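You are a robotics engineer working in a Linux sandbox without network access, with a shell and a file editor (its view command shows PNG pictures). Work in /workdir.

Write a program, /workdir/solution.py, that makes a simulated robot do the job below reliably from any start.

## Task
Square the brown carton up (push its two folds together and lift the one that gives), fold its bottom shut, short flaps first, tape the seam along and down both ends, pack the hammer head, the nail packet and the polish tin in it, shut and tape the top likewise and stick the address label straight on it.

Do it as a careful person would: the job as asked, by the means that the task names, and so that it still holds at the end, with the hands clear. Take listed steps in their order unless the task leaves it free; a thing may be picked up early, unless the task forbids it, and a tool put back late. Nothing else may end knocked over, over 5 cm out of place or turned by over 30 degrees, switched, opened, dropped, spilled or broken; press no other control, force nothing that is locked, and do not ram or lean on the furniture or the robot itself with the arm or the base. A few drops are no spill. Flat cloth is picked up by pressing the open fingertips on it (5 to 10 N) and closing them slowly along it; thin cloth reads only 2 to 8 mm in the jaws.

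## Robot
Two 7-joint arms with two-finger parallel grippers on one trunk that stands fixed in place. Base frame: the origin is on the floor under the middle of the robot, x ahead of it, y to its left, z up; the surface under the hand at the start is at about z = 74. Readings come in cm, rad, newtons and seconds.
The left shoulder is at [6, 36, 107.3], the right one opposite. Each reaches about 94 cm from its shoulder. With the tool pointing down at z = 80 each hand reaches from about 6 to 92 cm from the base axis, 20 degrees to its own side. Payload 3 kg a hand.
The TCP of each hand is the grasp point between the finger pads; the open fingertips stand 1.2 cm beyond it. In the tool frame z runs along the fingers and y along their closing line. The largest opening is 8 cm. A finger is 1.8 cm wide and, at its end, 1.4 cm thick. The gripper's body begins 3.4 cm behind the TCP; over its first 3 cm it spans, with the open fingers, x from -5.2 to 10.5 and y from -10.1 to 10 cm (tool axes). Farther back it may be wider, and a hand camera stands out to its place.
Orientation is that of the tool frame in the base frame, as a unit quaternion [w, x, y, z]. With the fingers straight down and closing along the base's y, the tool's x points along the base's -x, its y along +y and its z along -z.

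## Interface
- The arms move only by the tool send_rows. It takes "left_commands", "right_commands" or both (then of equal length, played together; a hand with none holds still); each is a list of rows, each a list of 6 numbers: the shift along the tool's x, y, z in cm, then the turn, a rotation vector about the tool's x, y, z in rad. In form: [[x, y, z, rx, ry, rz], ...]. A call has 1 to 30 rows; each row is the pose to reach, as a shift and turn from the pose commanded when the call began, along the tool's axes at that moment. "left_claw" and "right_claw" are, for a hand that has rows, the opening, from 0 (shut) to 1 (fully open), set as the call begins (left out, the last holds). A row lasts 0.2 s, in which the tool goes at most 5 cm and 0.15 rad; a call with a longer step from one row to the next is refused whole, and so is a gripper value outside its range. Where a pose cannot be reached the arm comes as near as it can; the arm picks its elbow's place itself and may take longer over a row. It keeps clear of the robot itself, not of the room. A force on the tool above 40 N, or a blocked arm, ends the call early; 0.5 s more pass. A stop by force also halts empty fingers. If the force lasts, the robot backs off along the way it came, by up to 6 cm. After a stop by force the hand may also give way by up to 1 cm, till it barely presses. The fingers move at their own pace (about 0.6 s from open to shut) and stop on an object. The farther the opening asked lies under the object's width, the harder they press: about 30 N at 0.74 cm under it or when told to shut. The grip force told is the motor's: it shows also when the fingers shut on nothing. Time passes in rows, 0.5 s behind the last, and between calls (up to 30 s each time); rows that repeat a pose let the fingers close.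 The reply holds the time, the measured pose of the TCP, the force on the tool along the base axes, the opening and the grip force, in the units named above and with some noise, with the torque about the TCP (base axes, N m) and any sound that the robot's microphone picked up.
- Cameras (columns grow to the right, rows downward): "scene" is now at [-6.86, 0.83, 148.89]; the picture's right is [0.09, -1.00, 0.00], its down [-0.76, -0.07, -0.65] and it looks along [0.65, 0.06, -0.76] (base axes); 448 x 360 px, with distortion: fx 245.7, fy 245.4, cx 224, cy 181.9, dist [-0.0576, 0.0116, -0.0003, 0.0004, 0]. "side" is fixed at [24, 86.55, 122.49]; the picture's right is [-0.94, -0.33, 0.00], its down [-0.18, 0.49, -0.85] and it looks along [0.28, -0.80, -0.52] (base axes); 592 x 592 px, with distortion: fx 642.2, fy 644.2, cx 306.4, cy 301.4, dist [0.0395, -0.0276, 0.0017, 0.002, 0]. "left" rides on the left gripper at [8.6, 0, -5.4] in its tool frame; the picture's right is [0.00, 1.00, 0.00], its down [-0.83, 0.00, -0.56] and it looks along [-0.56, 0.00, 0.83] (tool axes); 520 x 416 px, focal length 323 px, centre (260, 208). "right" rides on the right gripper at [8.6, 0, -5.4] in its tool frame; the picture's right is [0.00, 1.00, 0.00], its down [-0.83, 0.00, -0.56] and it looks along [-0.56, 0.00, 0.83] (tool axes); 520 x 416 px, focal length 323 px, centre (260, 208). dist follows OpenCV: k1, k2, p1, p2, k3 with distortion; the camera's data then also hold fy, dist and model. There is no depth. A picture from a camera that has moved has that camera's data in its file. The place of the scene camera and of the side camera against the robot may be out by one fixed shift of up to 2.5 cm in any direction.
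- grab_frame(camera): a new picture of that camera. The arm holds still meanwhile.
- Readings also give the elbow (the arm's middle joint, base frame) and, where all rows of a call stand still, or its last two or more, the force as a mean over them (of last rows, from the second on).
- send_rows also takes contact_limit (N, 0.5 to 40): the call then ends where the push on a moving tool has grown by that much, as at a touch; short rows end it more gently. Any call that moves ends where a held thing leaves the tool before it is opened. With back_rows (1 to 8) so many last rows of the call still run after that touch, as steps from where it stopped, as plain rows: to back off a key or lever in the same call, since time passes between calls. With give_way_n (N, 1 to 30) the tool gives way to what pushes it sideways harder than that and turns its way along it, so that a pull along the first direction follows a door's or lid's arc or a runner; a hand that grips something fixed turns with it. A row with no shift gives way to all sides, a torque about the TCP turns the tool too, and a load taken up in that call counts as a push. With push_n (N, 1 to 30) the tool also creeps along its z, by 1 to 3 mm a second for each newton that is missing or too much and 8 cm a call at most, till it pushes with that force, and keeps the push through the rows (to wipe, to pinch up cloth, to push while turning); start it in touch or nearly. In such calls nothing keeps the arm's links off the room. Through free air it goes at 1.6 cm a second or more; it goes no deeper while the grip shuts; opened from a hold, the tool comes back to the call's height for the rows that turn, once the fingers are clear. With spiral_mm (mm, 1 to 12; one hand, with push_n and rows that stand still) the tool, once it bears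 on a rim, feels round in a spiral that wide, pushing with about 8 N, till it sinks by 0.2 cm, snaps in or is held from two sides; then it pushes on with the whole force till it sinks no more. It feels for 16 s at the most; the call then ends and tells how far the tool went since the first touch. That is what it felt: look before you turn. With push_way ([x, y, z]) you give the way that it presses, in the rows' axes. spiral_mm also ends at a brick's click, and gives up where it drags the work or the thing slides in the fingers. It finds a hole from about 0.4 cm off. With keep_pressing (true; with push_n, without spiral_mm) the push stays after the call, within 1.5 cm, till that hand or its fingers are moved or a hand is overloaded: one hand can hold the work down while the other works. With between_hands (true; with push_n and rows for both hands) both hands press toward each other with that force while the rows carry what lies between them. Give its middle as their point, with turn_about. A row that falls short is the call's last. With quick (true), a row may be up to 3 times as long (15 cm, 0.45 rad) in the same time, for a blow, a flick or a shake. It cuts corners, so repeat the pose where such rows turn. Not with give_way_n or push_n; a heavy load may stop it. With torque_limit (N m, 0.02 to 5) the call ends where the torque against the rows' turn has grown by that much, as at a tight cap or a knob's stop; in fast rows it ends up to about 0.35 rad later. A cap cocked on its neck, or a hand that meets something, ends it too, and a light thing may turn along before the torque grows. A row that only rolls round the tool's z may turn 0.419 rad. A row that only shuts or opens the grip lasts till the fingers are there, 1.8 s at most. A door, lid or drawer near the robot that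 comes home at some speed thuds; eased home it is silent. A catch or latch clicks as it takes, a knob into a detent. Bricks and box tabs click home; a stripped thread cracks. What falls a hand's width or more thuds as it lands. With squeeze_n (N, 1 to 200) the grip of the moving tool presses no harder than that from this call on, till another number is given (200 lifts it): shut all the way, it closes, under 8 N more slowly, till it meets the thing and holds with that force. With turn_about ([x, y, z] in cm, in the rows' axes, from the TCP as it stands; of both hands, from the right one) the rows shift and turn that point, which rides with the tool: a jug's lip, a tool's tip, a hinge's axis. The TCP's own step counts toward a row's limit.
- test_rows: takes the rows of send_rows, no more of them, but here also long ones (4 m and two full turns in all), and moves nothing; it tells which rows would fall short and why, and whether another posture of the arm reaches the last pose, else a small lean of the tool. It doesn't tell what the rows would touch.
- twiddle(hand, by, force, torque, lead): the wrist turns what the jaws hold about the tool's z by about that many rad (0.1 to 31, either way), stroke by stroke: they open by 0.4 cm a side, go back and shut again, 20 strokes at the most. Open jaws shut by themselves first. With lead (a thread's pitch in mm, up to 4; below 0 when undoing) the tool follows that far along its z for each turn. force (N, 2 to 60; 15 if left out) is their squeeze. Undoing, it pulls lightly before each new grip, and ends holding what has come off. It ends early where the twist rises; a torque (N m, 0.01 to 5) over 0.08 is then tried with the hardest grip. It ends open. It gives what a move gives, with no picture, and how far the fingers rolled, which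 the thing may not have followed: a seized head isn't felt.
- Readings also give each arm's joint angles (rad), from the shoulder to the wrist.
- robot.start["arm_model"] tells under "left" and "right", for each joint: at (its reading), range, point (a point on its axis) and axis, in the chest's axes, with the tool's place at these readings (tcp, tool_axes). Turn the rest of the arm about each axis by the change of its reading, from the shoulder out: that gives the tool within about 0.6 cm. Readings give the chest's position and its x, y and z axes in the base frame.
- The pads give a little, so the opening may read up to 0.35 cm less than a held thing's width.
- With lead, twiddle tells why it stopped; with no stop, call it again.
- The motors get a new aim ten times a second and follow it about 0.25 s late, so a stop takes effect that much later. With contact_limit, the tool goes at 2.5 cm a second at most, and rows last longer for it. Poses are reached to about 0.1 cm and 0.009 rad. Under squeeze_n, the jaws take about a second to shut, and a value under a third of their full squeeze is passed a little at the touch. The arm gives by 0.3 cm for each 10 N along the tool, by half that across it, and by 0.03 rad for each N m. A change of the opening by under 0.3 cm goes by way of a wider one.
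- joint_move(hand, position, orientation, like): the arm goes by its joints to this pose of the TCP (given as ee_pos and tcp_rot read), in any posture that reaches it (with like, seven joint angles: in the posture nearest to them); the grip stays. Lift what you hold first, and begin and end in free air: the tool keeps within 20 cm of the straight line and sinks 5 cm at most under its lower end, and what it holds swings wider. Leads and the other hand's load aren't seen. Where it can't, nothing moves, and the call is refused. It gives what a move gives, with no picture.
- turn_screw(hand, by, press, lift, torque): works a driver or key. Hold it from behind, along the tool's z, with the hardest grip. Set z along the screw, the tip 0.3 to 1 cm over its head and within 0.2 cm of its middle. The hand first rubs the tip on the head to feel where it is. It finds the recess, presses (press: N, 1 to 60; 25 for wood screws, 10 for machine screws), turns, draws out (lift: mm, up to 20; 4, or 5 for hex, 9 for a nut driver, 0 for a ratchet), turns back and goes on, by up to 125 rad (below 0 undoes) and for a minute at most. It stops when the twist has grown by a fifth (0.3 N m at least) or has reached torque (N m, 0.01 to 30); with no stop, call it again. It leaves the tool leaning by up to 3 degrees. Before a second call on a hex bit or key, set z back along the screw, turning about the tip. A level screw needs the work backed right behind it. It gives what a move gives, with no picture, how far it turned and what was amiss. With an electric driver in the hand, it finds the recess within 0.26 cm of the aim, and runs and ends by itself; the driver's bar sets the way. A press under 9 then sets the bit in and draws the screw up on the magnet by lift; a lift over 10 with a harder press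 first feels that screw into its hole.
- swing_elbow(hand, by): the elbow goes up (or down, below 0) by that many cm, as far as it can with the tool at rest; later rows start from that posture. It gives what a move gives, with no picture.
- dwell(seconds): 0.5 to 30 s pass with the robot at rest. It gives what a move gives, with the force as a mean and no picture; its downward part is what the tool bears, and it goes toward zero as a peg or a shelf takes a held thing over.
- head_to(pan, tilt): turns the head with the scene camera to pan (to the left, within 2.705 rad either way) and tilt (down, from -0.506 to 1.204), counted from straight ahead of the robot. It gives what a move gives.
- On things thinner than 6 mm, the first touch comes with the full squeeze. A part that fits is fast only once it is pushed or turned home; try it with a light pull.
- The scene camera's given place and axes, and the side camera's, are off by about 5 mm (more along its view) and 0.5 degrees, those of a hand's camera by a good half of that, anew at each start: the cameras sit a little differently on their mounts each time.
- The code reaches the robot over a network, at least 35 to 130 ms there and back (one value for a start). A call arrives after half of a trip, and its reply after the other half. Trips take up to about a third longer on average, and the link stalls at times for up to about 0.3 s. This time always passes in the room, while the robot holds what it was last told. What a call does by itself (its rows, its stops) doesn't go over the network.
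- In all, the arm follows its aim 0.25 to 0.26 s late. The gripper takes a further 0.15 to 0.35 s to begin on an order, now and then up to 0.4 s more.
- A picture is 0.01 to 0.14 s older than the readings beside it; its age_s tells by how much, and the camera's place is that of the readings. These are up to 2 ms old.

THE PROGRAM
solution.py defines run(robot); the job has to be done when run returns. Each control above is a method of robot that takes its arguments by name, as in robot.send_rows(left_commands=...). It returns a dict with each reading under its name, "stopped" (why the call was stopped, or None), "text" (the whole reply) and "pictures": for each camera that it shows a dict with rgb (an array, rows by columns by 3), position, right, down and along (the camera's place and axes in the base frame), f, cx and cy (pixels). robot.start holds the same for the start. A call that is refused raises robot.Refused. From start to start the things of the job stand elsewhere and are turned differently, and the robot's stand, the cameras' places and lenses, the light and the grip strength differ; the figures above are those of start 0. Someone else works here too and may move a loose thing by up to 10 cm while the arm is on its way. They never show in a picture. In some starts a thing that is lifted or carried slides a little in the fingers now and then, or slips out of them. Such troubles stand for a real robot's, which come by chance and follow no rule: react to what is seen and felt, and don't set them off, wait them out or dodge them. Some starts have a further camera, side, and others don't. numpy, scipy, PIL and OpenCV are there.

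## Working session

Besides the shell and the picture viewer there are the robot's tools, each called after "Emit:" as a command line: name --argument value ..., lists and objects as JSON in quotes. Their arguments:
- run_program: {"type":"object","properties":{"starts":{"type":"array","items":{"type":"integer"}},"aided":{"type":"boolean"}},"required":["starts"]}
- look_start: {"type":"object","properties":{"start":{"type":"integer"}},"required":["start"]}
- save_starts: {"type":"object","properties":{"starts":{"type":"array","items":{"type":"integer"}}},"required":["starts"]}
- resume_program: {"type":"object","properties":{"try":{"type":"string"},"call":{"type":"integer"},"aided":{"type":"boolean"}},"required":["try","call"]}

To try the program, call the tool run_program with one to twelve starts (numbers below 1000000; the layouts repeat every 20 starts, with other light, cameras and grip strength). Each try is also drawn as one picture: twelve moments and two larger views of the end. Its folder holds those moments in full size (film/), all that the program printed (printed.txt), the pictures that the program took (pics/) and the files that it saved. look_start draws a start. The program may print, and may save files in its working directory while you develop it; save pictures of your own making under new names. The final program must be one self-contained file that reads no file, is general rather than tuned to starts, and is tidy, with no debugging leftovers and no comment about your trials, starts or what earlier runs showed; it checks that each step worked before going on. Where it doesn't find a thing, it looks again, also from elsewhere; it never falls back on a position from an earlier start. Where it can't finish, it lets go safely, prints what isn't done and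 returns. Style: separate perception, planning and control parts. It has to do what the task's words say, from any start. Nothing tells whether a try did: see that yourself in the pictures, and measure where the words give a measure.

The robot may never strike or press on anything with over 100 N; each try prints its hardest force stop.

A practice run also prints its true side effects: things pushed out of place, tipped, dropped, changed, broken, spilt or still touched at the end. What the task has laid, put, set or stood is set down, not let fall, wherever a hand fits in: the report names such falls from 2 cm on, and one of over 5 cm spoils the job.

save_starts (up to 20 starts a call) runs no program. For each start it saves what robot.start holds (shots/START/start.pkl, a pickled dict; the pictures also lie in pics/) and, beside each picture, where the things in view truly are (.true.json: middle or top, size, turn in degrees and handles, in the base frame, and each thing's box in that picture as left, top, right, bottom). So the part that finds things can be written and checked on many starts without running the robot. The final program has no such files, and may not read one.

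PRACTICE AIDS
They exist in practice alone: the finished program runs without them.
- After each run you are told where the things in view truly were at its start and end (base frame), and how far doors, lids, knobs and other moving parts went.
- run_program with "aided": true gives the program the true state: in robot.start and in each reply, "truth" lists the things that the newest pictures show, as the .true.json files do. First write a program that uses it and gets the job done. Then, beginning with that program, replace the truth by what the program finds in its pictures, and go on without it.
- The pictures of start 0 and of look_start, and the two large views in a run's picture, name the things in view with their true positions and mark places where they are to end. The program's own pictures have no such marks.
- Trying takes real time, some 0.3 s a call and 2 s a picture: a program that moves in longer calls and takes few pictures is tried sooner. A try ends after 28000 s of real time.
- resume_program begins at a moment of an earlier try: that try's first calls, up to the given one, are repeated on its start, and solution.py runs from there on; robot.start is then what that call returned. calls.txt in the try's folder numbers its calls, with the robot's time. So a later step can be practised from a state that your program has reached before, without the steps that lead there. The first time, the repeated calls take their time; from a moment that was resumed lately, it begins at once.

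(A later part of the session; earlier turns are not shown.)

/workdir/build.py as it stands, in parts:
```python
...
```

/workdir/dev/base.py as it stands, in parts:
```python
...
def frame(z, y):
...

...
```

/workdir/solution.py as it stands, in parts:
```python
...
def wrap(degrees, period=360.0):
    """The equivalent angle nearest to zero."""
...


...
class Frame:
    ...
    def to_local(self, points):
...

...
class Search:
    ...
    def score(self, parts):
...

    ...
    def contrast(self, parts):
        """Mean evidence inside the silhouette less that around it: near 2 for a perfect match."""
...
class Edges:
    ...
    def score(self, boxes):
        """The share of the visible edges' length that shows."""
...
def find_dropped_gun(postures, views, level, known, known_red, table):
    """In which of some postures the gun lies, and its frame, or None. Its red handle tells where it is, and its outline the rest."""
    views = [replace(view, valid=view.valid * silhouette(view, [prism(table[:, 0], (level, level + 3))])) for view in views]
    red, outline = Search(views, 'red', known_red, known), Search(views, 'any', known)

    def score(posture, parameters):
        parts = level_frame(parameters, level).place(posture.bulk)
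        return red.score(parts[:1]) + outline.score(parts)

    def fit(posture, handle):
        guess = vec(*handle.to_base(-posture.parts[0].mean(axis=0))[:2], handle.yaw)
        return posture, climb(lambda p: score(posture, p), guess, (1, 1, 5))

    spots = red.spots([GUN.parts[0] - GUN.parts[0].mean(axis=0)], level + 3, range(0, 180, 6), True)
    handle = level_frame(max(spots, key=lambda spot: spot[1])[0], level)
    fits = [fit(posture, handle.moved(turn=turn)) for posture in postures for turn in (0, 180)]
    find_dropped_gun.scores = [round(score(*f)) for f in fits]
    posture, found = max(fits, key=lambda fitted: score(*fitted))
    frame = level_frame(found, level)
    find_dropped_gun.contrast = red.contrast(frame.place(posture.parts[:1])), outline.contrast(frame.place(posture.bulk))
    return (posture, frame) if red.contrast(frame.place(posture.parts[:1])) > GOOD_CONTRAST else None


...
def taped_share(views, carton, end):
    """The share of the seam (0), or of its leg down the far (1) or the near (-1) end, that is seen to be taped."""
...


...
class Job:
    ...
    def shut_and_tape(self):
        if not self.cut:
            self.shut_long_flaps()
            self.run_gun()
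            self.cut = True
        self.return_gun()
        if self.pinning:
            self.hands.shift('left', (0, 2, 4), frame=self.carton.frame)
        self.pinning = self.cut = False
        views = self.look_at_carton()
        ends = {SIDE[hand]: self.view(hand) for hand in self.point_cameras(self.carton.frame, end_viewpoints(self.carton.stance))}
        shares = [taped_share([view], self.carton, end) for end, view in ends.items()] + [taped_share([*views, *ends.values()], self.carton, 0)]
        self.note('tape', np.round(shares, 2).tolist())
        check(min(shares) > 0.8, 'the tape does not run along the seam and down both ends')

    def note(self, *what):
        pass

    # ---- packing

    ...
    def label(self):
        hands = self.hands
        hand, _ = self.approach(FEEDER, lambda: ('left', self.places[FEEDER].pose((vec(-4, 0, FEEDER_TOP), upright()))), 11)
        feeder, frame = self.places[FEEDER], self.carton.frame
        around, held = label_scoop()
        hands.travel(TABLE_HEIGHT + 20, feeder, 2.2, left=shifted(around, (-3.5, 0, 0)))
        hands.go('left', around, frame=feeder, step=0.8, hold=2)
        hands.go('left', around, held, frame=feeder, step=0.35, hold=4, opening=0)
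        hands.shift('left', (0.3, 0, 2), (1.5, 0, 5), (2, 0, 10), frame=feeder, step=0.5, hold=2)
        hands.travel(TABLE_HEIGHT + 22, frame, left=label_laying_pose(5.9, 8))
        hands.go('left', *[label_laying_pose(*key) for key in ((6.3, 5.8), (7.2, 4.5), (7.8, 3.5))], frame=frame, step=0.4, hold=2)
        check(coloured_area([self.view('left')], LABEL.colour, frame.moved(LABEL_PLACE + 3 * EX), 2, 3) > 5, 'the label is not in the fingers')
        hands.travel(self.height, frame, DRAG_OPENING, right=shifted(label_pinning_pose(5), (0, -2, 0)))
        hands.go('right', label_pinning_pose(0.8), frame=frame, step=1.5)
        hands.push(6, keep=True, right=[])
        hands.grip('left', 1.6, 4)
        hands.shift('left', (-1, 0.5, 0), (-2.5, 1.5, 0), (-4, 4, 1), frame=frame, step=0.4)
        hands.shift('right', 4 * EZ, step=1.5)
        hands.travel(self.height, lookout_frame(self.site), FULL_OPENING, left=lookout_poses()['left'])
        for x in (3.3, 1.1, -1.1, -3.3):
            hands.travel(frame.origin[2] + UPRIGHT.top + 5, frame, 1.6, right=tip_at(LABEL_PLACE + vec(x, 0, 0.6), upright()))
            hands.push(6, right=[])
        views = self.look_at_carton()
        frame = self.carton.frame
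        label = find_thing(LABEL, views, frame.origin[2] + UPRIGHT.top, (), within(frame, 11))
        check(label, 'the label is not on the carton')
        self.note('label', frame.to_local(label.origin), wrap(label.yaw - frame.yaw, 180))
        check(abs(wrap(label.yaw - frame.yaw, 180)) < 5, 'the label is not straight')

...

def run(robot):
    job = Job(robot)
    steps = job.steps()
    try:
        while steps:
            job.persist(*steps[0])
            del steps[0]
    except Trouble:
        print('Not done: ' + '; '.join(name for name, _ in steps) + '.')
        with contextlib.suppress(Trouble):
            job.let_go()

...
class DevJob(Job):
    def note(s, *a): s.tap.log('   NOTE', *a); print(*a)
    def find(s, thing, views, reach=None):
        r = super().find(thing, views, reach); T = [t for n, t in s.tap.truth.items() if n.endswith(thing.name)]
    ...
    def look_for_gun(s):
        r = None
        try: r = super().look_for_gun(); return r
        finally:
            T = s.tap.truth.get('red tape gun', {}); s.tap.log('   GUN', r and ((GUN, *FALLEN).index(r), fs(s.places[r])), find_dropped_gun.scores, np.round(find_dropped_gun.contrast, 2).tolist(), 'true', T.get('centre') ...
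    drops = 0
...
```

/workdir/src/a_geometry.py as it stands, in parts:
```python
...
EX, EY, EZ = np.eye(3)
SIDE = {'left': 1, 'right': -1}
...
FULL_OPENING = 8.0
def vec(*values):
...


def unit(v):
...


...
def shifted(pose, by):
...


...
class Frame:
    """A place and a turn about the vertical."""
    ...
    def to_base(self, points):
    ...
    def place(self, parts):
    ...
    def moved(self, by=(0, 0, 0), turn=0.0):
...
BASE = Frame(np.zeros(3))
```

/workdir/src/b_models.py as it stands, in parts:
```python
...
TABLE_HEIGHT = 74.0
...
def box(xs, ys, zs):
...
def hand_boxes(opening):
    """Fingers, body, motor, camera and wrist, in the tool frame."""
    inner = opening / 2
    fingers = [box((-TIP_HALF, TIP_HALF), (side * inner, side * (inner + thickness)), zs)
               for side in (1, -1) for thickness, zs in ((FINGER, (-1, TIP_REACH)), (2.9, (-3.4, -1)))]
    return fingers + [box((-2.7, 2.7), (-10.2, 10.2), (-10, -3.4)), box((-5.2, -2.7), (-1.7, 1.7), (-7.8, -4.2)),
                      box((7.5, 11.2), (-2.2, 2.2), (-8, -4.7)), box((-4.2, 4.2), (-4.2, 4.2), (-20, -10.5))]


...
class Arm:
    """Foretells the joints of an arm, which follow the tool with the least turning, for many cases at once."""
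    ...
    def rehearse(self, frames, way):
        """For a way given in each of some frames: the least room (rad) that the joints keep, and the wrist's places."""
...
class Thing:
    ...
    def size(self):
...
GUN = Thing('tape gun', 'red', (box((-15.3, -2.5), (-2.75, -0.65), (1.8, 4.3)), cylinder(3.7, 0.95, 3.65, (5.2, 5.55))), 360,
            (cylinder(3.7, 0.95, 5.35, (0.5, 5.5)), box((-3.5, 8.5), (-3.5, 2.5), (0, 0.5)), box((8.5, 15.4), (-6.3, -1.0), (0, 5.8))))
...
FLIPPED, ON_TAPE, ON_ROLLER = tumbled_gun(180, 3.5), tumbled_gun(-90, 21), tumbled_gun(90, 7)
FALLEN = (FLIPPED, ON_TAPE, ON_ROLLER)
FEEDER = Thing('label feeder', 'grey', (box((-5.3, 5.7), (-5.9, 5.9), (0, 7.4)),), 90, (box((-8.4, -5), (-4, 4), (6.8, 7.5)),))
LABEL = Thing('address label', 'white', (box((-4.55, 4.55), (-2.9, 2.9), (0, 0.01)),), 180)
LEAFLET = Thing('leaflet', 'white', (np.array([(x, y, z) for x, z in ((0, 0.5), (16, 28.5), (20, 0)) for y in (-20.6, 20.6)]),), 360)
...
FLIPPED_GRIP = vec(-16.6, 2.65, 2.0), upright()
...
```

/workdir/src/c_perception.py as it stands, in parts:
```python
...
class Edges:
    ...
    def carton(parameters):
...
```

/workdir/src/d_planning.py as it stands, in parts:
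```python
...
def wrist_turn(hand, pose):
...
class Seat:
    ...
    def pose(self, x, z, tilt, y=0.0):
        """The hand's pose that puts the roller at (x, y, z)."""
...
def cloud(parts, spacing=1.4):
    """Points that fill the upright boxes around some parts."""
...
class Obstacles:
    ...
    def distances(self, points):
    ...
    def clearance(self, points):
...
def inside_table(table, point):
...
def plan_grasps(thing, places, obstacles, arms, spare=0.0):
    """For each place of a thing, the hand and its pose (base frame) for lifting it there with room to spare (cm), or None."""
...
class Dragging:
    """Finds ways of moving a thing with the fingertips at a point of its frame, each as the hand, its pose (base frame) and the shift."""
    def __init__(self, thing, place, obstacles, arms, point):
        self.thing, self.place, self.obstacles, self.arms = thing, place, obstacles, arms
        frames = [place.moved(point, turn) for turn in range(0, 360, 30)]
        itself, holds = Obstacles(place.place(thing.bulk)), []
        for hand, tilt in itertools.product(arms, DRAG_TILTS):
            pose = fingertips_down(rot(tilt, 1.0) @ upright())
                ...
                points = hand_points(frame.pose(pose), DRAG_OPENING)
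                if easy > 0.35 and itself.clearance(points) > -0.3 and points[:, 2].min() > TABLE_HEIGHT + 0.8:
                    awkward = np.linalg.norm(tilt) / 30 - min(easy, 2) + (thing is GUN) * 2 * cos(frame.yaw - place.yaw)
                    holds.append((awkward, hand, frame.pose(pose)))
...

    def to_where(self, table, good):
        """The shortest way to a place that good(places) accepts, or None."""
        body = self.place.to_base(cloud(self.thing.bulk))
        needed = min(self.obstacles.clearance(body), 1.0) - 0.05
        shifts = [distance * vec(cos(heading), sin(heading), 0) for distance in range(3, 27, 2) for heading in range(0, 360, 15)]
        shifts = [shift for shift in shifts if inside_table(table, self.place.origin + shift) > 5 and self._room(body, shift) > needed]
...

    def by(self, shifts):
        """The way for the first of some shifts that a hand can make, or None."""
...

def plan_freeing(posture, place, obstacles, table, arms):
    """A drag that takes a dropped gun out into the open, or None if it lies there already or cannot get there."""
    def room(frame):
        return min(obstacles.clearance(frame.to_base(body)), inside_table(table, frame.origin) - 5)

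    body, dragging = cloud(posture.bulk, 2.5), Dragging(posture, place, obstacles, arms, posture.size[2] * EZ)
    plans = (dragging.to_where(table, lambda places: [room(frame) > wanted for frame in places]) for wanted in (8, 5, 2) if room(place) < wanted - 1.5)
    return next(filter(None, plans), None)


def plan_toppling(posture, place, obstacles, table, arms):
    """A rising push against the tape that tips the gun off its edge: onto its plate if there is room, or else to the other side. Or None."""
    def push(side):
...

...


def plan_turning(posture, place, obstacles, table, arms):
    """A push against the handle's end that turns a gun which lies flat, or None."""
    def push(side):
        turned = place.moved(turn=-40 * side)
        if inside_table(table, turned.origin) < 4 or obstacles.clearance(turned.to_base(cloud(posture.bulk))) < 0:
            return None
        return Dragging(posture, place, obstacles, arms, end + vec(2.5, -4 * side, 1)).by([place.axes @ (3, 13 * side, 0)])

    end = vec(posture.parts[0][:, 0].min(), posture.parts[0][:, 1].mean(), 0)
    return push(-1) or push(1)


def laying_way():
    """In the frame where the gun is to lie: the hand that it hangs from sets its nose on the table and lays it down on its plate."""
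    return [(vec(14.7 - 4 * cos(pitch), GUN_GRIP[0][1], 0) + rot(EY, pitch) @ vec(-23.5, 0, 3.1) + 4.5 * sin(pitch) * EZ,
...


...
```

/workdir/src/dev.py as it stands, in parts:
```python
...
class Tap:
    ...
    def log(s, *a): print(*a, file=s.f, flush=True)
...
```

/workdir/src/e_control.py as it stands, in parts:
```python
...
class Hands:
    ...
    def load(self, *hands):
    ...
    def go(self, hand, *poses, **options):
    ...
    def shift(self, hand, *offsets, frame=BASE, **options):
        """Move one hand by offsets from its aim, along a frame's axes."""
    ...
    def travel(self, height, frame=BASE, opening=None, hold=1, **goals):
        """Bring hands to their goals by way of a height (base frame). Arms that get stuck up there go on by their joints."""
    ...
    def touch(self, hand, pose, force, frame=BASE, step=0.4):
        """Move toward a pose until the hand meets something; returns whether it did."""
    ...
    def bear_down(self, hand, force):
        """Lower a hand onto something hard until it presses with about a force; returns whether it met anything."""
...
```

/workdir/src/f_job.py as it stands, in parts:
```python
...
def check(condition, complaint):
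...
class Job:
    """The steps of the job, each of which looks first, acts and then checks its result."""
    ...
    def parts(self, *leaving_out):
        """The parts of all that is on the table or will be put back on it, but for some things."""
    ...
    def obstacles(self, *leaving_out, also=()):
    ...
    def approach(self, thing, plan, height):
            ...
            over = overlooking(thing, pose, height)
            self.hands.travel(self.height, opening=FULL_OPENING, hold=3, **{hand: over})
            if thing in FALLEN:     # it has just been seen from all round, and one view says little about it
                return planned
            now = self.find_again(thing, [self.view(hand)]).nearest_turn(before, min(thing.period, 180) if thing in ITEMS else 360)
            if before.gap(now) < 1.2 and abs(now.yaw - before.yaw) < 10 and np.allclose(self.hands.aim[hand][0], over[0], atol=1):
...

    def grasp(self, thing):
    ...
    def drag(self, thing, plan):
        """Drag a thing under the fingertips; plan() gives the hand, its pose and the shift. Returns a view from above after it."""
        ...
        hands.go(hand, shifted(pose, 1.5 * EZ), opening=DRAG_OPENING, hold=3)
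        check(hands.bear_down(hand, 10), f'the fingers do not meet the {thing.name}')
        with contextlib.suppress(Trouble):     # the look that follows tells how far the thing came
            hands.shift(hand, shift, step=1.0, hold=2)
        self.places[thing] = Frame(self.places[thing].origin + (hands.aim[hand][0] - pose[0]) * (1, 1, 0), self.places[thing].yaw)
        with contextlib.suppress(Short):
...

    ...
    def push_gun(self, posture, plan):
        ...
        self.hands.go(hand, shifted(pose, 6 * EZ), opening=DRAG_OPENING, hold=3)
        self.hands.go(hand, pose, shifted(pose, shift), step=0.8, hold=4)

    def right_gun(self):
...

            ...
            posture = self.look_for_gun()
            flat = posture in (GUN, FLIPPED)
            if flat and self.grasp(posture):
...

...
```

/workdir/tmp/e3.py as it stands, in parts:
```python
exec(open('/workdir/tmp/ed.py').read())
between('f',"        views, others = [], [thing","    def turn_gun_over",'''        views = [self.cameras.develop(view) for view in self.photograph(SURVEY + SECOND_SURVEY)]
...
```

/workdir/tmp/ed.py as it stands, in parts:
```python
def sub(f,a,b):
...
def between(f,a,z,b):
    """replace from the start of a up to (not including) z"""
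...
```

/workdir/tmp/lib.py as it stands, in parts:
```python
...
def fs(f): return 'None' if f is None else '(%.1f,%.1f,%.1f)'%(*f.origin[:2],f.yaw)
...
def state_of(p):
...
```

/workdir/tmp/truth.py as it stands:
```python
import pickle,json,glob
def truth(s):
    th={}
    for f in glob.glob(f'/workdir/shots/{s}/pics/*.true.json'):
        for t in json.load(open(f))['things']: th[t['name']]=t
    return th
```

View /workdir/tmp/m.png

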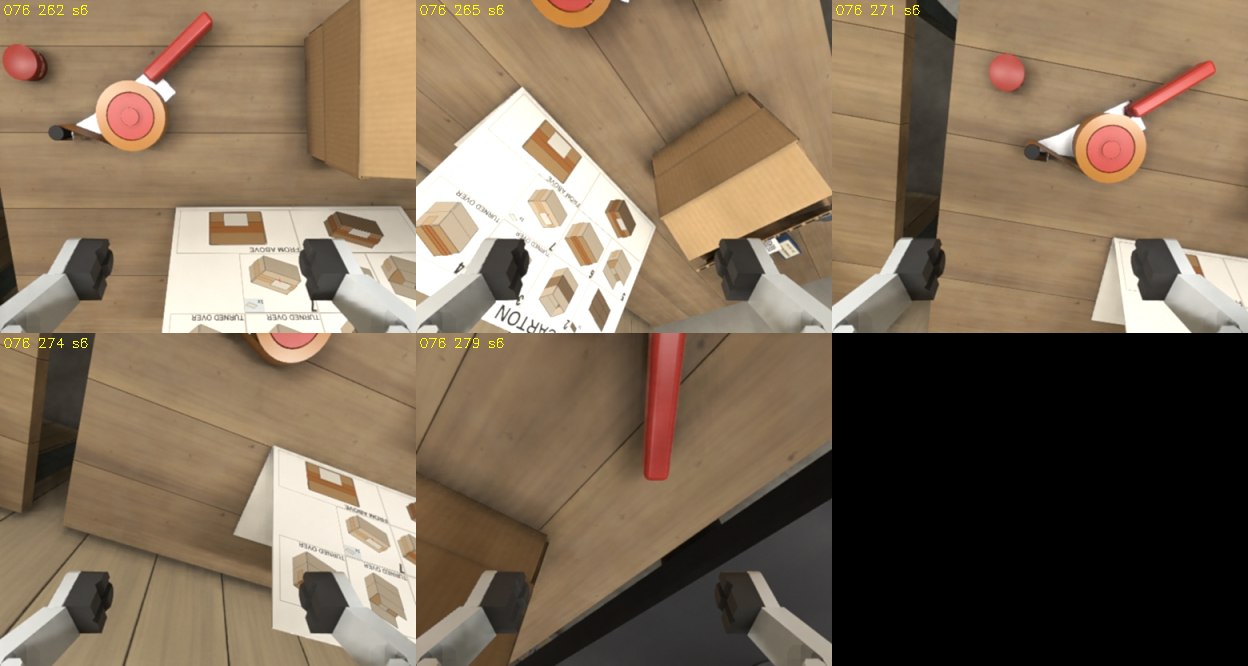

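```bash
cd /workdir; cat > tmp/e4.py <<'E'
exec(open('/workdir/tmp/ed.py').read())
sub('b',"box((7.5, 11.2), (-2.2, 2.2), (-8, -4.7))","box((4.0, 11.2), (-2.2, 2.2), (-8, -4.7))")
sub('d','''                if easy > 0.35 and itself.clearance(points) > -0.3 and points[:, 2].min() > TABLE_HEIGHT + 0.8:
''','''                needed = np.interp(np.linalg.norm(points - frame.origin, axis=1), (3, 6), (-0.3, 1.0))
                if easy > 0.35 and np.all(itself.distances(points) > needed) and points[:, 2].min() > TABLE_HEIGHT + 0.8:
''')
between('d',"def plan_freeing(","def plan_toppling",'''def plan_freeing(posture, place, obstacles, table, arms):
    """A drag that takes a dropped gun to where a hand can lift it or else out into the open. None if there is no such drag."""
    def room(frame):
        return min(obstacles.clearance(frame.to_base(body)), inside_table(table, frame.origin) - 5)

    body, dragging = cloud(posture.bulk, 2.5), Dragging(posture, place, obstacles, arms, posture.size[2] * EZ)
    wishes = [lambda places: plan_grasps(posture, places, obstacles, arms, 0.9)] if posture in FLAT_POSTURES else []
    wishes += [lambda places, wanted=wanted: [room(frame) > wanted for frame in places] for wanted in (8, 5, 2) if room(place) < wanted - 1.5]
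    return next(filter(None, (dragging.to_where(table, wish) for wish in wishes)), None)


''')
sub('d','''    end = vec(posture.parts[0][:, 0].min(), posture.parts[0][:, 1].mean(), 0)
    return push(-1) or push(1)
''','''    end = vec(posture.parts[0][:, 0].min(), posture.parts[0][:, 1].mean(), 0)
    shorter = np.sign(wrist_turn('right', place.pose(FLIPPED_GRIP)))
    return push(shorter) or push(-shorter)
''')
sub('d','"""A push against the handle\'s end that turns a gun which lies flat, or None."""','"""A push against the handle\'s end that turns a gun which lies flat, if possible toward an easier grasp, or None."""')
sub('b',"FALLEN = (FLIPPED, ON_TAPE, ON_ROLLER)\n","FALLEN, FLAT_POSTURES = (FLIPPED, ON_TAPE, ON_ROLLER), (GUN, FLIPPED)\n")
sub('f',"flat = posture in (GUN, FLIPPED)","flat = posture in FLAT_POSTURES")
sub('f','''            self.hands.travel(self.height, opening=FULL_OPENING, hold=3, **{hand: over})
            if thing in FALLEN:     # it has just been seen from all round, and one view says little about it
                return planned
''','''            blind = thing in FALLEN or self.arms[hand].rehearse([BASE], [over])[0][0] < 0
            self.hands.travel(self.height, opening=FULL_OPENING, hold=3, **{hand: shifted(pose, height * EZ) if blind else over})
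            if blind:       # one view says little about a fallen gun, and far out the camera cannot be turned down
                return planned
''')
E
python tmp/e4.py; cat > tmp/v6.py <<'E'
from lib import *
import sys,re
S=pickle.load(open('/workdir/shots/10/start.pkl','rb'))
for spec in sys.argv[1:]:
    run,n=spec.split(':'); L=open(glob.glob('/workdir/runs/'+run+'*')[0]+'/log.txt').read().split('\n')
    k=[i for i,l in enumerate(L) if 'GUN (' in l][int(n)]; m=re.search(r"GUN \((\d), '\((.*?),(.*?),(.*?)\)",L[k]); call=[int(l.split()[0]) for l in L[:k] if 'picture' in l][-1]
    j=state_of([p for p in pickle.load(open(glob.glob('/workdir/runs/'+run+'*')[0]+'/shots.pkl','rb')) if p['call']==call][0])
    job=Job.__new__(Job); job.__dict__.update(j.__dict__); job.expected=None; job.pinning=False; job.arms={h:Arm(S['arm_model'][h],vec(*S['chest position'])) for h in SIDE}
    po=(GUN,*FALLEN)[int(m[1])]; pl=Frame(vec(float(m[2]),float(m[3]),74),float(m[4])); job.places={t:f for t,f in job.places.items() if t is not GUN}|{po:pl}
    print(spec,m[1],fs(pl),'grasp',po in FLAT_POSTURES and bool(job.grasp(po)),'holds',len(Dragging(po,pl,job.obstacles(GUN),job.arms,po.size[2]*EZ).holds),'carton',fs(job.carton.frame),'leaf',fs(job.places[LEAFLET]))
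    for f in (plan_freeing,plan_turning if po in FLAT_POSTURES else plan_toppling):
        t=time.time(); x=f(po,pl,job.obstacles(GUN),job.table,job.arms); print('   ',f.__name__,x and (x[0],x[1][0].round(0),x[1][1][:,2].round(1),x[1][1][:,0].round(1),x[2].round(0)),round(time.time()-t))
E
cd tmp; python v6.py 076_start152:4 076_start161:0 076_start160:0 076_start164:1 076_start177:1 076_start169:2 | sed 's/array//g'; cd ..; for s in 168:19 176:79; do grep -v picture runs/076_start${s%:*}/log.txt | awk -v c=${s#*:} '($1>=c-4 && $1<=c+2)||(/found/ && n>c-7 && n<c+4){print} $1+0>0{n=$1}' | sed -E 's/; the comm.*//; s/\(the read.*//' | cut -c1-170; done
```

```text
076_start152:4 0 (45.6,-26.0,-47.4) grasp False holds 136 carton (45.6,8.3,6.8) leaf (65.5,-1.3,0.4)
    plan_freeing ('left', ([ 45., -27.,  81.]), ([ 0.1, -0.3, -1. ]), ([ 0.7, -0.7,  0.3]), ([11.,  0.,  0.])) 5
    plan_turning ('right', ([ 38., -15.,  77.]), ([-0.4,  0.1, -0.9]), ([-0.3, -1. ,  0. ]), ([ -8., -11.,   0.])) 1
076_start161:0 0 (41.4,-18.5,-3.2) grasp False holds 142 carton (49.6,13.6,8.5) leaf (71.4,12.0,-0.2)
    plan_freeing ('left', ([ 41., -20.,  81.]), ([-0. , -0.1, -1. ]), ([ 1. , -0.1,  0. ]), ([7., 2., 0.])) 4
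    plan_turning ('left', ([ 30., -16.,  77.]), ([ 0.4, -0.2, -0.9]), ([0.5, 0.8, 0. ]), ([  2., -13.,   0.])) 1
076_start160:0 0 (75.3,25.3,-131.0) grasp False holds 60 carton (50.3,15.4,10.9) leaf (76.4,11.9,0.1)
    plan_freeing None 15
    plan_turning None 0
076_start164:1 0 (73.8,7.2,-107.1) grasp False holds 15 carton (54.5,9.3,10.7) leaf (80.8,10.7,2.9)
    plan_freeing None 12
    plan_turning None 0
076_start177:1 1 (56.8,-14.5,-100.6) grasp False holds 137 carton (47.9,13.2,12.5) leaf (70.2,5.9,4.5)
    plan_freeing None 9
    plan_turning None 1
076_start169:2 1 (63.4,-14.9,-69.1) grasp False holds 129 carton (50.7,15.3,11.1) leaf (82.4,9.7,13.5)
    plan_freeing ('right', ([ 65., -14.,  81.]), ([ 0.1,  0. , -1. ]), ([-0.4,  0.9,  0. ]), ([-0., -5.,  0.])) 5
    plan_turning ('right', ([65.,  3., 76.]), ([ 0.1, -0. , -1. ]), ([-0.2, -1. ,  0. ]), ([-11.,  -7.,   0.])) 1
   found hammer head (52.0,46.5,-155.8) [([52.2, 46.8], -155.0, 0)]
15 s2 send   L[53.5 45.4 6. ] F[0.2 0.7 0.1] T0.03 w0.59  
16 s2 send c  L[53.2 45.6 3.1] F[1.1 0.1 0.9] T0.04 w0.59 stopped in row 13 (left hand): the force on the tool changed by as much as was asked
17 s2 send   L[53.3 45.6 3.1] F[-0.9 0.6 3. ] T0.30 w0.59  
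18 s2 send   L[53.3 45.7 3. ] F[-1.7 -0.5 7.4] T0.63 w0.59  
19 s2 send   L[53.2 50.1 2.8] F[0.1 0.1 -0.3] T0.04 w0.59 stopped in row 6 (left hand): the force on the tool passed its limit at 40 N 
20 s2 send   L[53.3 50. 15.8] F[0.1 0.3 -0.2] T0.05 w0.59  
21 s2 send   L[53.3 50. 15.8] F[0.3 0.6 -1.2] T0.05 w8.00  
   found hammer head (58.9,41.2,-167.3) [([56.8, 41.7], -155.0, 0)]
   found hammer head (36.4,31.6,-179.5) [([36.5, 31.6], -180.0, 0)]
75 s5 send   L[-28.4 -11.5  6.2] F[0.3 0.1 -0.5] T0.02 w0.72  
76 s5 send c  L[-28.5 -11.3  4.7] F[0.3 1.1 0.2] T0.05 w0.72 stopped in row 8 (left hand): the force on the tool changed by as much as was asked
77 s5 send   L[-28.5 -11.3  4.7] F[-0.2 0.  5.3] T0.15 w0.71  
78 s5 send   L[-28.5 -11.3  4.7] F[0.3 0.1 10.2] T0.19 w0.71  
79 s5 send   L[-33.5 -11.1  4.7] F[-0.6 -0.5 0.8] T0.01 w0.72 stopped in row 7 (left hand): the force on the tool passed its limit at 40 N 
80 s5 send   L[-33.5 -11.  17.8] F[-0.3 -0.1 -0.1] T0.05 w0.72  
81 s5 send   L[-33.5 -11.  17.8] F[-0. -0.5 0.1] T0.03 w8.00  
   found hammer head (36.5,36.3,171.9) [([36.5, 36.3], 172.0, 0)]
```

```bash
cd /workdir; cat > tmp/e5.py <<'E'
exec(open('/workdir/tmp/ed.py').read())
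between('d',"def plan_turning(","def laying_way",'''def plan_turning(posture, place, obstacles, table, arms):
    """A push against the handle or the nose that turns a gun which lies flat, if possible toward an easier grasp. Or None."""
    def push(side, end):
        turned, tangent = place.moved(turn=40 * side), side * np.cross(EZ, unit(end))
        if inside_table(table, turned.origin) < 4 or obstacles.clearance(turned.to_base(cloud(posture.bulk))) < 0:
            return None
        return Dragging(posture, place, obstacles, arms, end - 5 * tangent + EZ).by([place.axes @ (14 * tangent - 3 * unit(end))])

    ends = [part.mean(axis=0) * (1, 1, 0) + x * EX for part, x in ((posture.parts[0], -4), (posture.others[-1], 1.5))]
    easier = -np.sign(wrist_turn('right', place.pose(FLIPPED_GRIP)))
    return next(filter(None, (push(side, end) for side in (easier, -easier) for end in ends)), None)


''')
sub('d',"for distance in range(3, 27, 2) for heading","for distance in (*range(3, 27, 2), 29, 33) for heading")
sub('f','''        check(hands.bear_down(hand, 10), f'the fingers do not meet the {thing.name}')
        with contextlib.suppress(Trouble):     # the look that follows tells how far the thing came
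            hands.shift(hand, shift, step=1.0, hold=2)
''','''        check(hands.bear_down(hand, 10) and hands.pose(hand)[0][2] > pose[0][2] - 1, f'the fingers do not meet the {thing.name}')
        with contextlib.suppress(Trouble):     # the look that follows tells how far the thing came
            hands.shift(hand, shift, step=1.0, hold=2, limits={'contact_limit': 18})
''')
sub('f',"        self.hands.go(hand, pose, shifted(pose, shift), step=0.8, hold=4)\n","        check(not self.hands.touch(hand, pose, 6, step=0.6), 'the fingers met something beside the tape gun')\n        self.hands.go(hand, shifted(pose, shift), step=0.8, hold=4)\n")
E
python tmp/e5.py; cd tmp; python v6.py 076_start152:4 076_start164:1 076_start177:1 076_start169:2 076_start174:1 | sed 's/array//g'; cd ..; grep -h -A3 "send c" runs/07[46]*/log.txt | grep -E "^[0-9]+ s[25] send  " | grep -c . ; grep -n "contact_limit" src/e_control.py
```

```text
076_start152:4 0 (45.6,-26.0,-47.4) grasp False holds 136 carton (45.6,8.3,6.8) leaf (65.5,-1.3,0.4)
    plan_freeing ('left', ([ 45., -27.,  81.]), ([ 0.1, -0.3, -1. ]), ([ 0.7, -0.7,  0.3]), ([11.,  0.,  0.])) 5
    plan_turning ('right', ([ 38., -15.,  77.]), ([-0.3, -0.3, -0.9]), ([ 0.7, -0.7,  0. ]), ([ -7., -13.,   0.])) 1
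076_start164:1 0 (73.8,7.2,-107.1) grasp False holds 15 carton (54.5,9.3,10.7) leaf (80.8,10.7,2.9)
    plan_freeing None 15
    plan_turning None 0
076_start177:1 1 (56.8,-14.5,-100.6) grasp False holds 137 carton (47.9,13.2,12.5) leaf (70.2,5.9,4.5)
    plan_freeing ('right', ([ 58., -13.,  81.]), ([ 0.1,  0.1, -1. ]), ([-0.8,  0.7,  0. ]), ([ -0., -29.,   0.])) 7
    plan_turning None 2
076_start169:2 1 (63.4,-14.9,-69.1) grasp False holds 129 carton (50.7,15.3,11.1) leaf (82.4,9.7,13.5)
    plan_freeing ('right', ([ 65., -14.,  81.]), ([ 0.1,  0. , -1. ]), ([-0.4,  0.9,  0. ]), ([-0., -5.,  0.])) 6
    plan_turning ('right', ([63.,  3., 76.]), ([-0.1,  0. , -1. ]), ([-0.2, -1. ,  0. ]), ([-13.,  -6.,   0.])) 1
076_start174:1 1 (50.6,-23.0,-100.7) grasp False holds 133 carton (49.8,10.4,7.1) leaf (72.6,10.5,-1.3)
    plan_freeing ('right', ([ 51., -21.,  81.]), ([ 0. ,  0.1, -1. ]), ([-1. ,  0.2,  0. ]), ([ -0., -21.,   0.])) 6
    plan_turning ('right', ([ 60., -10.,  76.]), ([-0.1, -0.1, -1. ]), ([ 0.8, -0.7,  0. ]), ([-14.,   2.,   0.])) 1
184
75:            if stopped and 'contact_limit' in limits and 'as much as was asked' in self.reading['text']:
109:        return self.go(hand, pose, frame=frame, step=step, limits={'contact_limit': force})
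```

```bash
cd /workdir; cp -r src bak/src_076; cat > tmp/e6.py <<'E'
exec(open('/workdir/tmp/ed.py').read())
sub('f',"        self.note('tape', np.round(shares, 2).tolist())\n","")
sub('f',"    def note(self, *what):\n        pass\n\n","")
sub('f',"        self.note('label', frame.to_local(label.origin), wrap(label.yaw - frame.yaw, 180))\n","")
sub('c',"    find_dropped_gun.scores = [round(score(*f)) for f in fits]\n","")
sub('c',"    find_dropped_gun.contrast = red.contrast(frame.place(posture.parts[:1])), outline.contrast(frame.place(posture.bulk))\n","")
sub('dev',"find_dropped_gun.scores, np.round(find_dropped_gun.contrast, 2).tolist(), ","")
sub('dev',"    def note(s, *a): s.tap.log('   NOTE', *a); print(*a)\n","")
sub('dev',"def run(robot):\n","_taped = taped_share\ndef taped_share(*a):\n    r = _taped(*a); print('%.2f' % r, end=' '); return r\ndef run(robot):\n")
E
python tmp/e6.py; python build.py final; cat > tmp/lint.py <<'E'
import ast,re,collections
s=open('/workdir/solution.py').read(); t=ast.parse(s)
names=collections.Counter(re.findall(r'[A-Za-z_]\w*',s))
for n in ast.walk(t):
    if isinstance(n,(ast.FunctionDef,ast.ClassDef)) and names[n.name]<2 and not n.name.startswith('__'): print('unused def',n.name)
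    if isinstance(n,ast.Name) and isinstance(n.ctx,ast.Store) and names[n.id]<2 and n.id!='_': print('unused name',n.id,n.lineno)
    if isinstance(n,ast.FunctionDef):
        loads={m.id for m in ast.walk(n) if isinstance(m,ast.Name) and isinstance(m.ctx,ast.Load)}
        for a in n.args.args:
            if a.arg not in loads and a.arg!='self': print('unused arg',n.name,a.arg)
        for m in ast.walk(n):
            if isinstance(m,ast.Name) and isinstance(m.ctx,ast.Store) and m.id not in loads and m.id!='_': print('unused local',n.name,m.id)
L=s.split('\n'); print(len(L),'lines; over 120/130/140/150:',[sum(len(l)>k for l in L) for k in (120,130,140,150)])
E
python tmp/lint.py
```

```text
unused local label hand
2200 lines; over 120/130/140/150: [147, 64, 28, 3]
```

```bash
cd /workdir && python build.py final && python tmp/lint.py; wc -l src/*.py solution.py; awk 'length>140 {print FILENAME":"FNR": "length}' src/[a-f]_*.py
```

```text
unused local label hand
2200 lines; over 120/130/140/150: [147, 64, 28, 3]
   158 src/a_geometry.py
   194 src/b_models.py
   390 src/c_perception.py
   533 src/d_planning.py
   111 src/dev.py
   170 src/e_control.py
   754 src/f_job.py
  2199 solution.py
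  4509 total
src/b_models.py:114: 145
src/b_models.py:185: 149
src/b_models.py:192: 142
src/c_perception.py:183: 143
src/c_perception.py:238: 145
src/c_perception.py:239: 142
src/c_perception.py:329: 142
src/d_planning.py:65: 150
src/d_planning.py:195: 141
src/d_planning.py:282: 150
src/d_planning.py:287: 142
src/d_planning.py:342: 144
src/d_planning.py:351: 146
src/d_planning.py:359: 144
src/d_planning.py:375: 142
src/d_planning.py:396: 149
src/d_planning.py:399: 151
src/d_planning.py:488: 142
src/d_planning.py:493: 141
src/d_planning.py:532: 143
src/f_job.py:63: 149
src/f_job.py:187: 153
src/f_job.py:194: 154
src/f_job.py:317: 143
src/f_job.py:371: 142
src/f_job.py:516: 142
src/f_job.py:645: 144
src/f_job.py:682: 143
```

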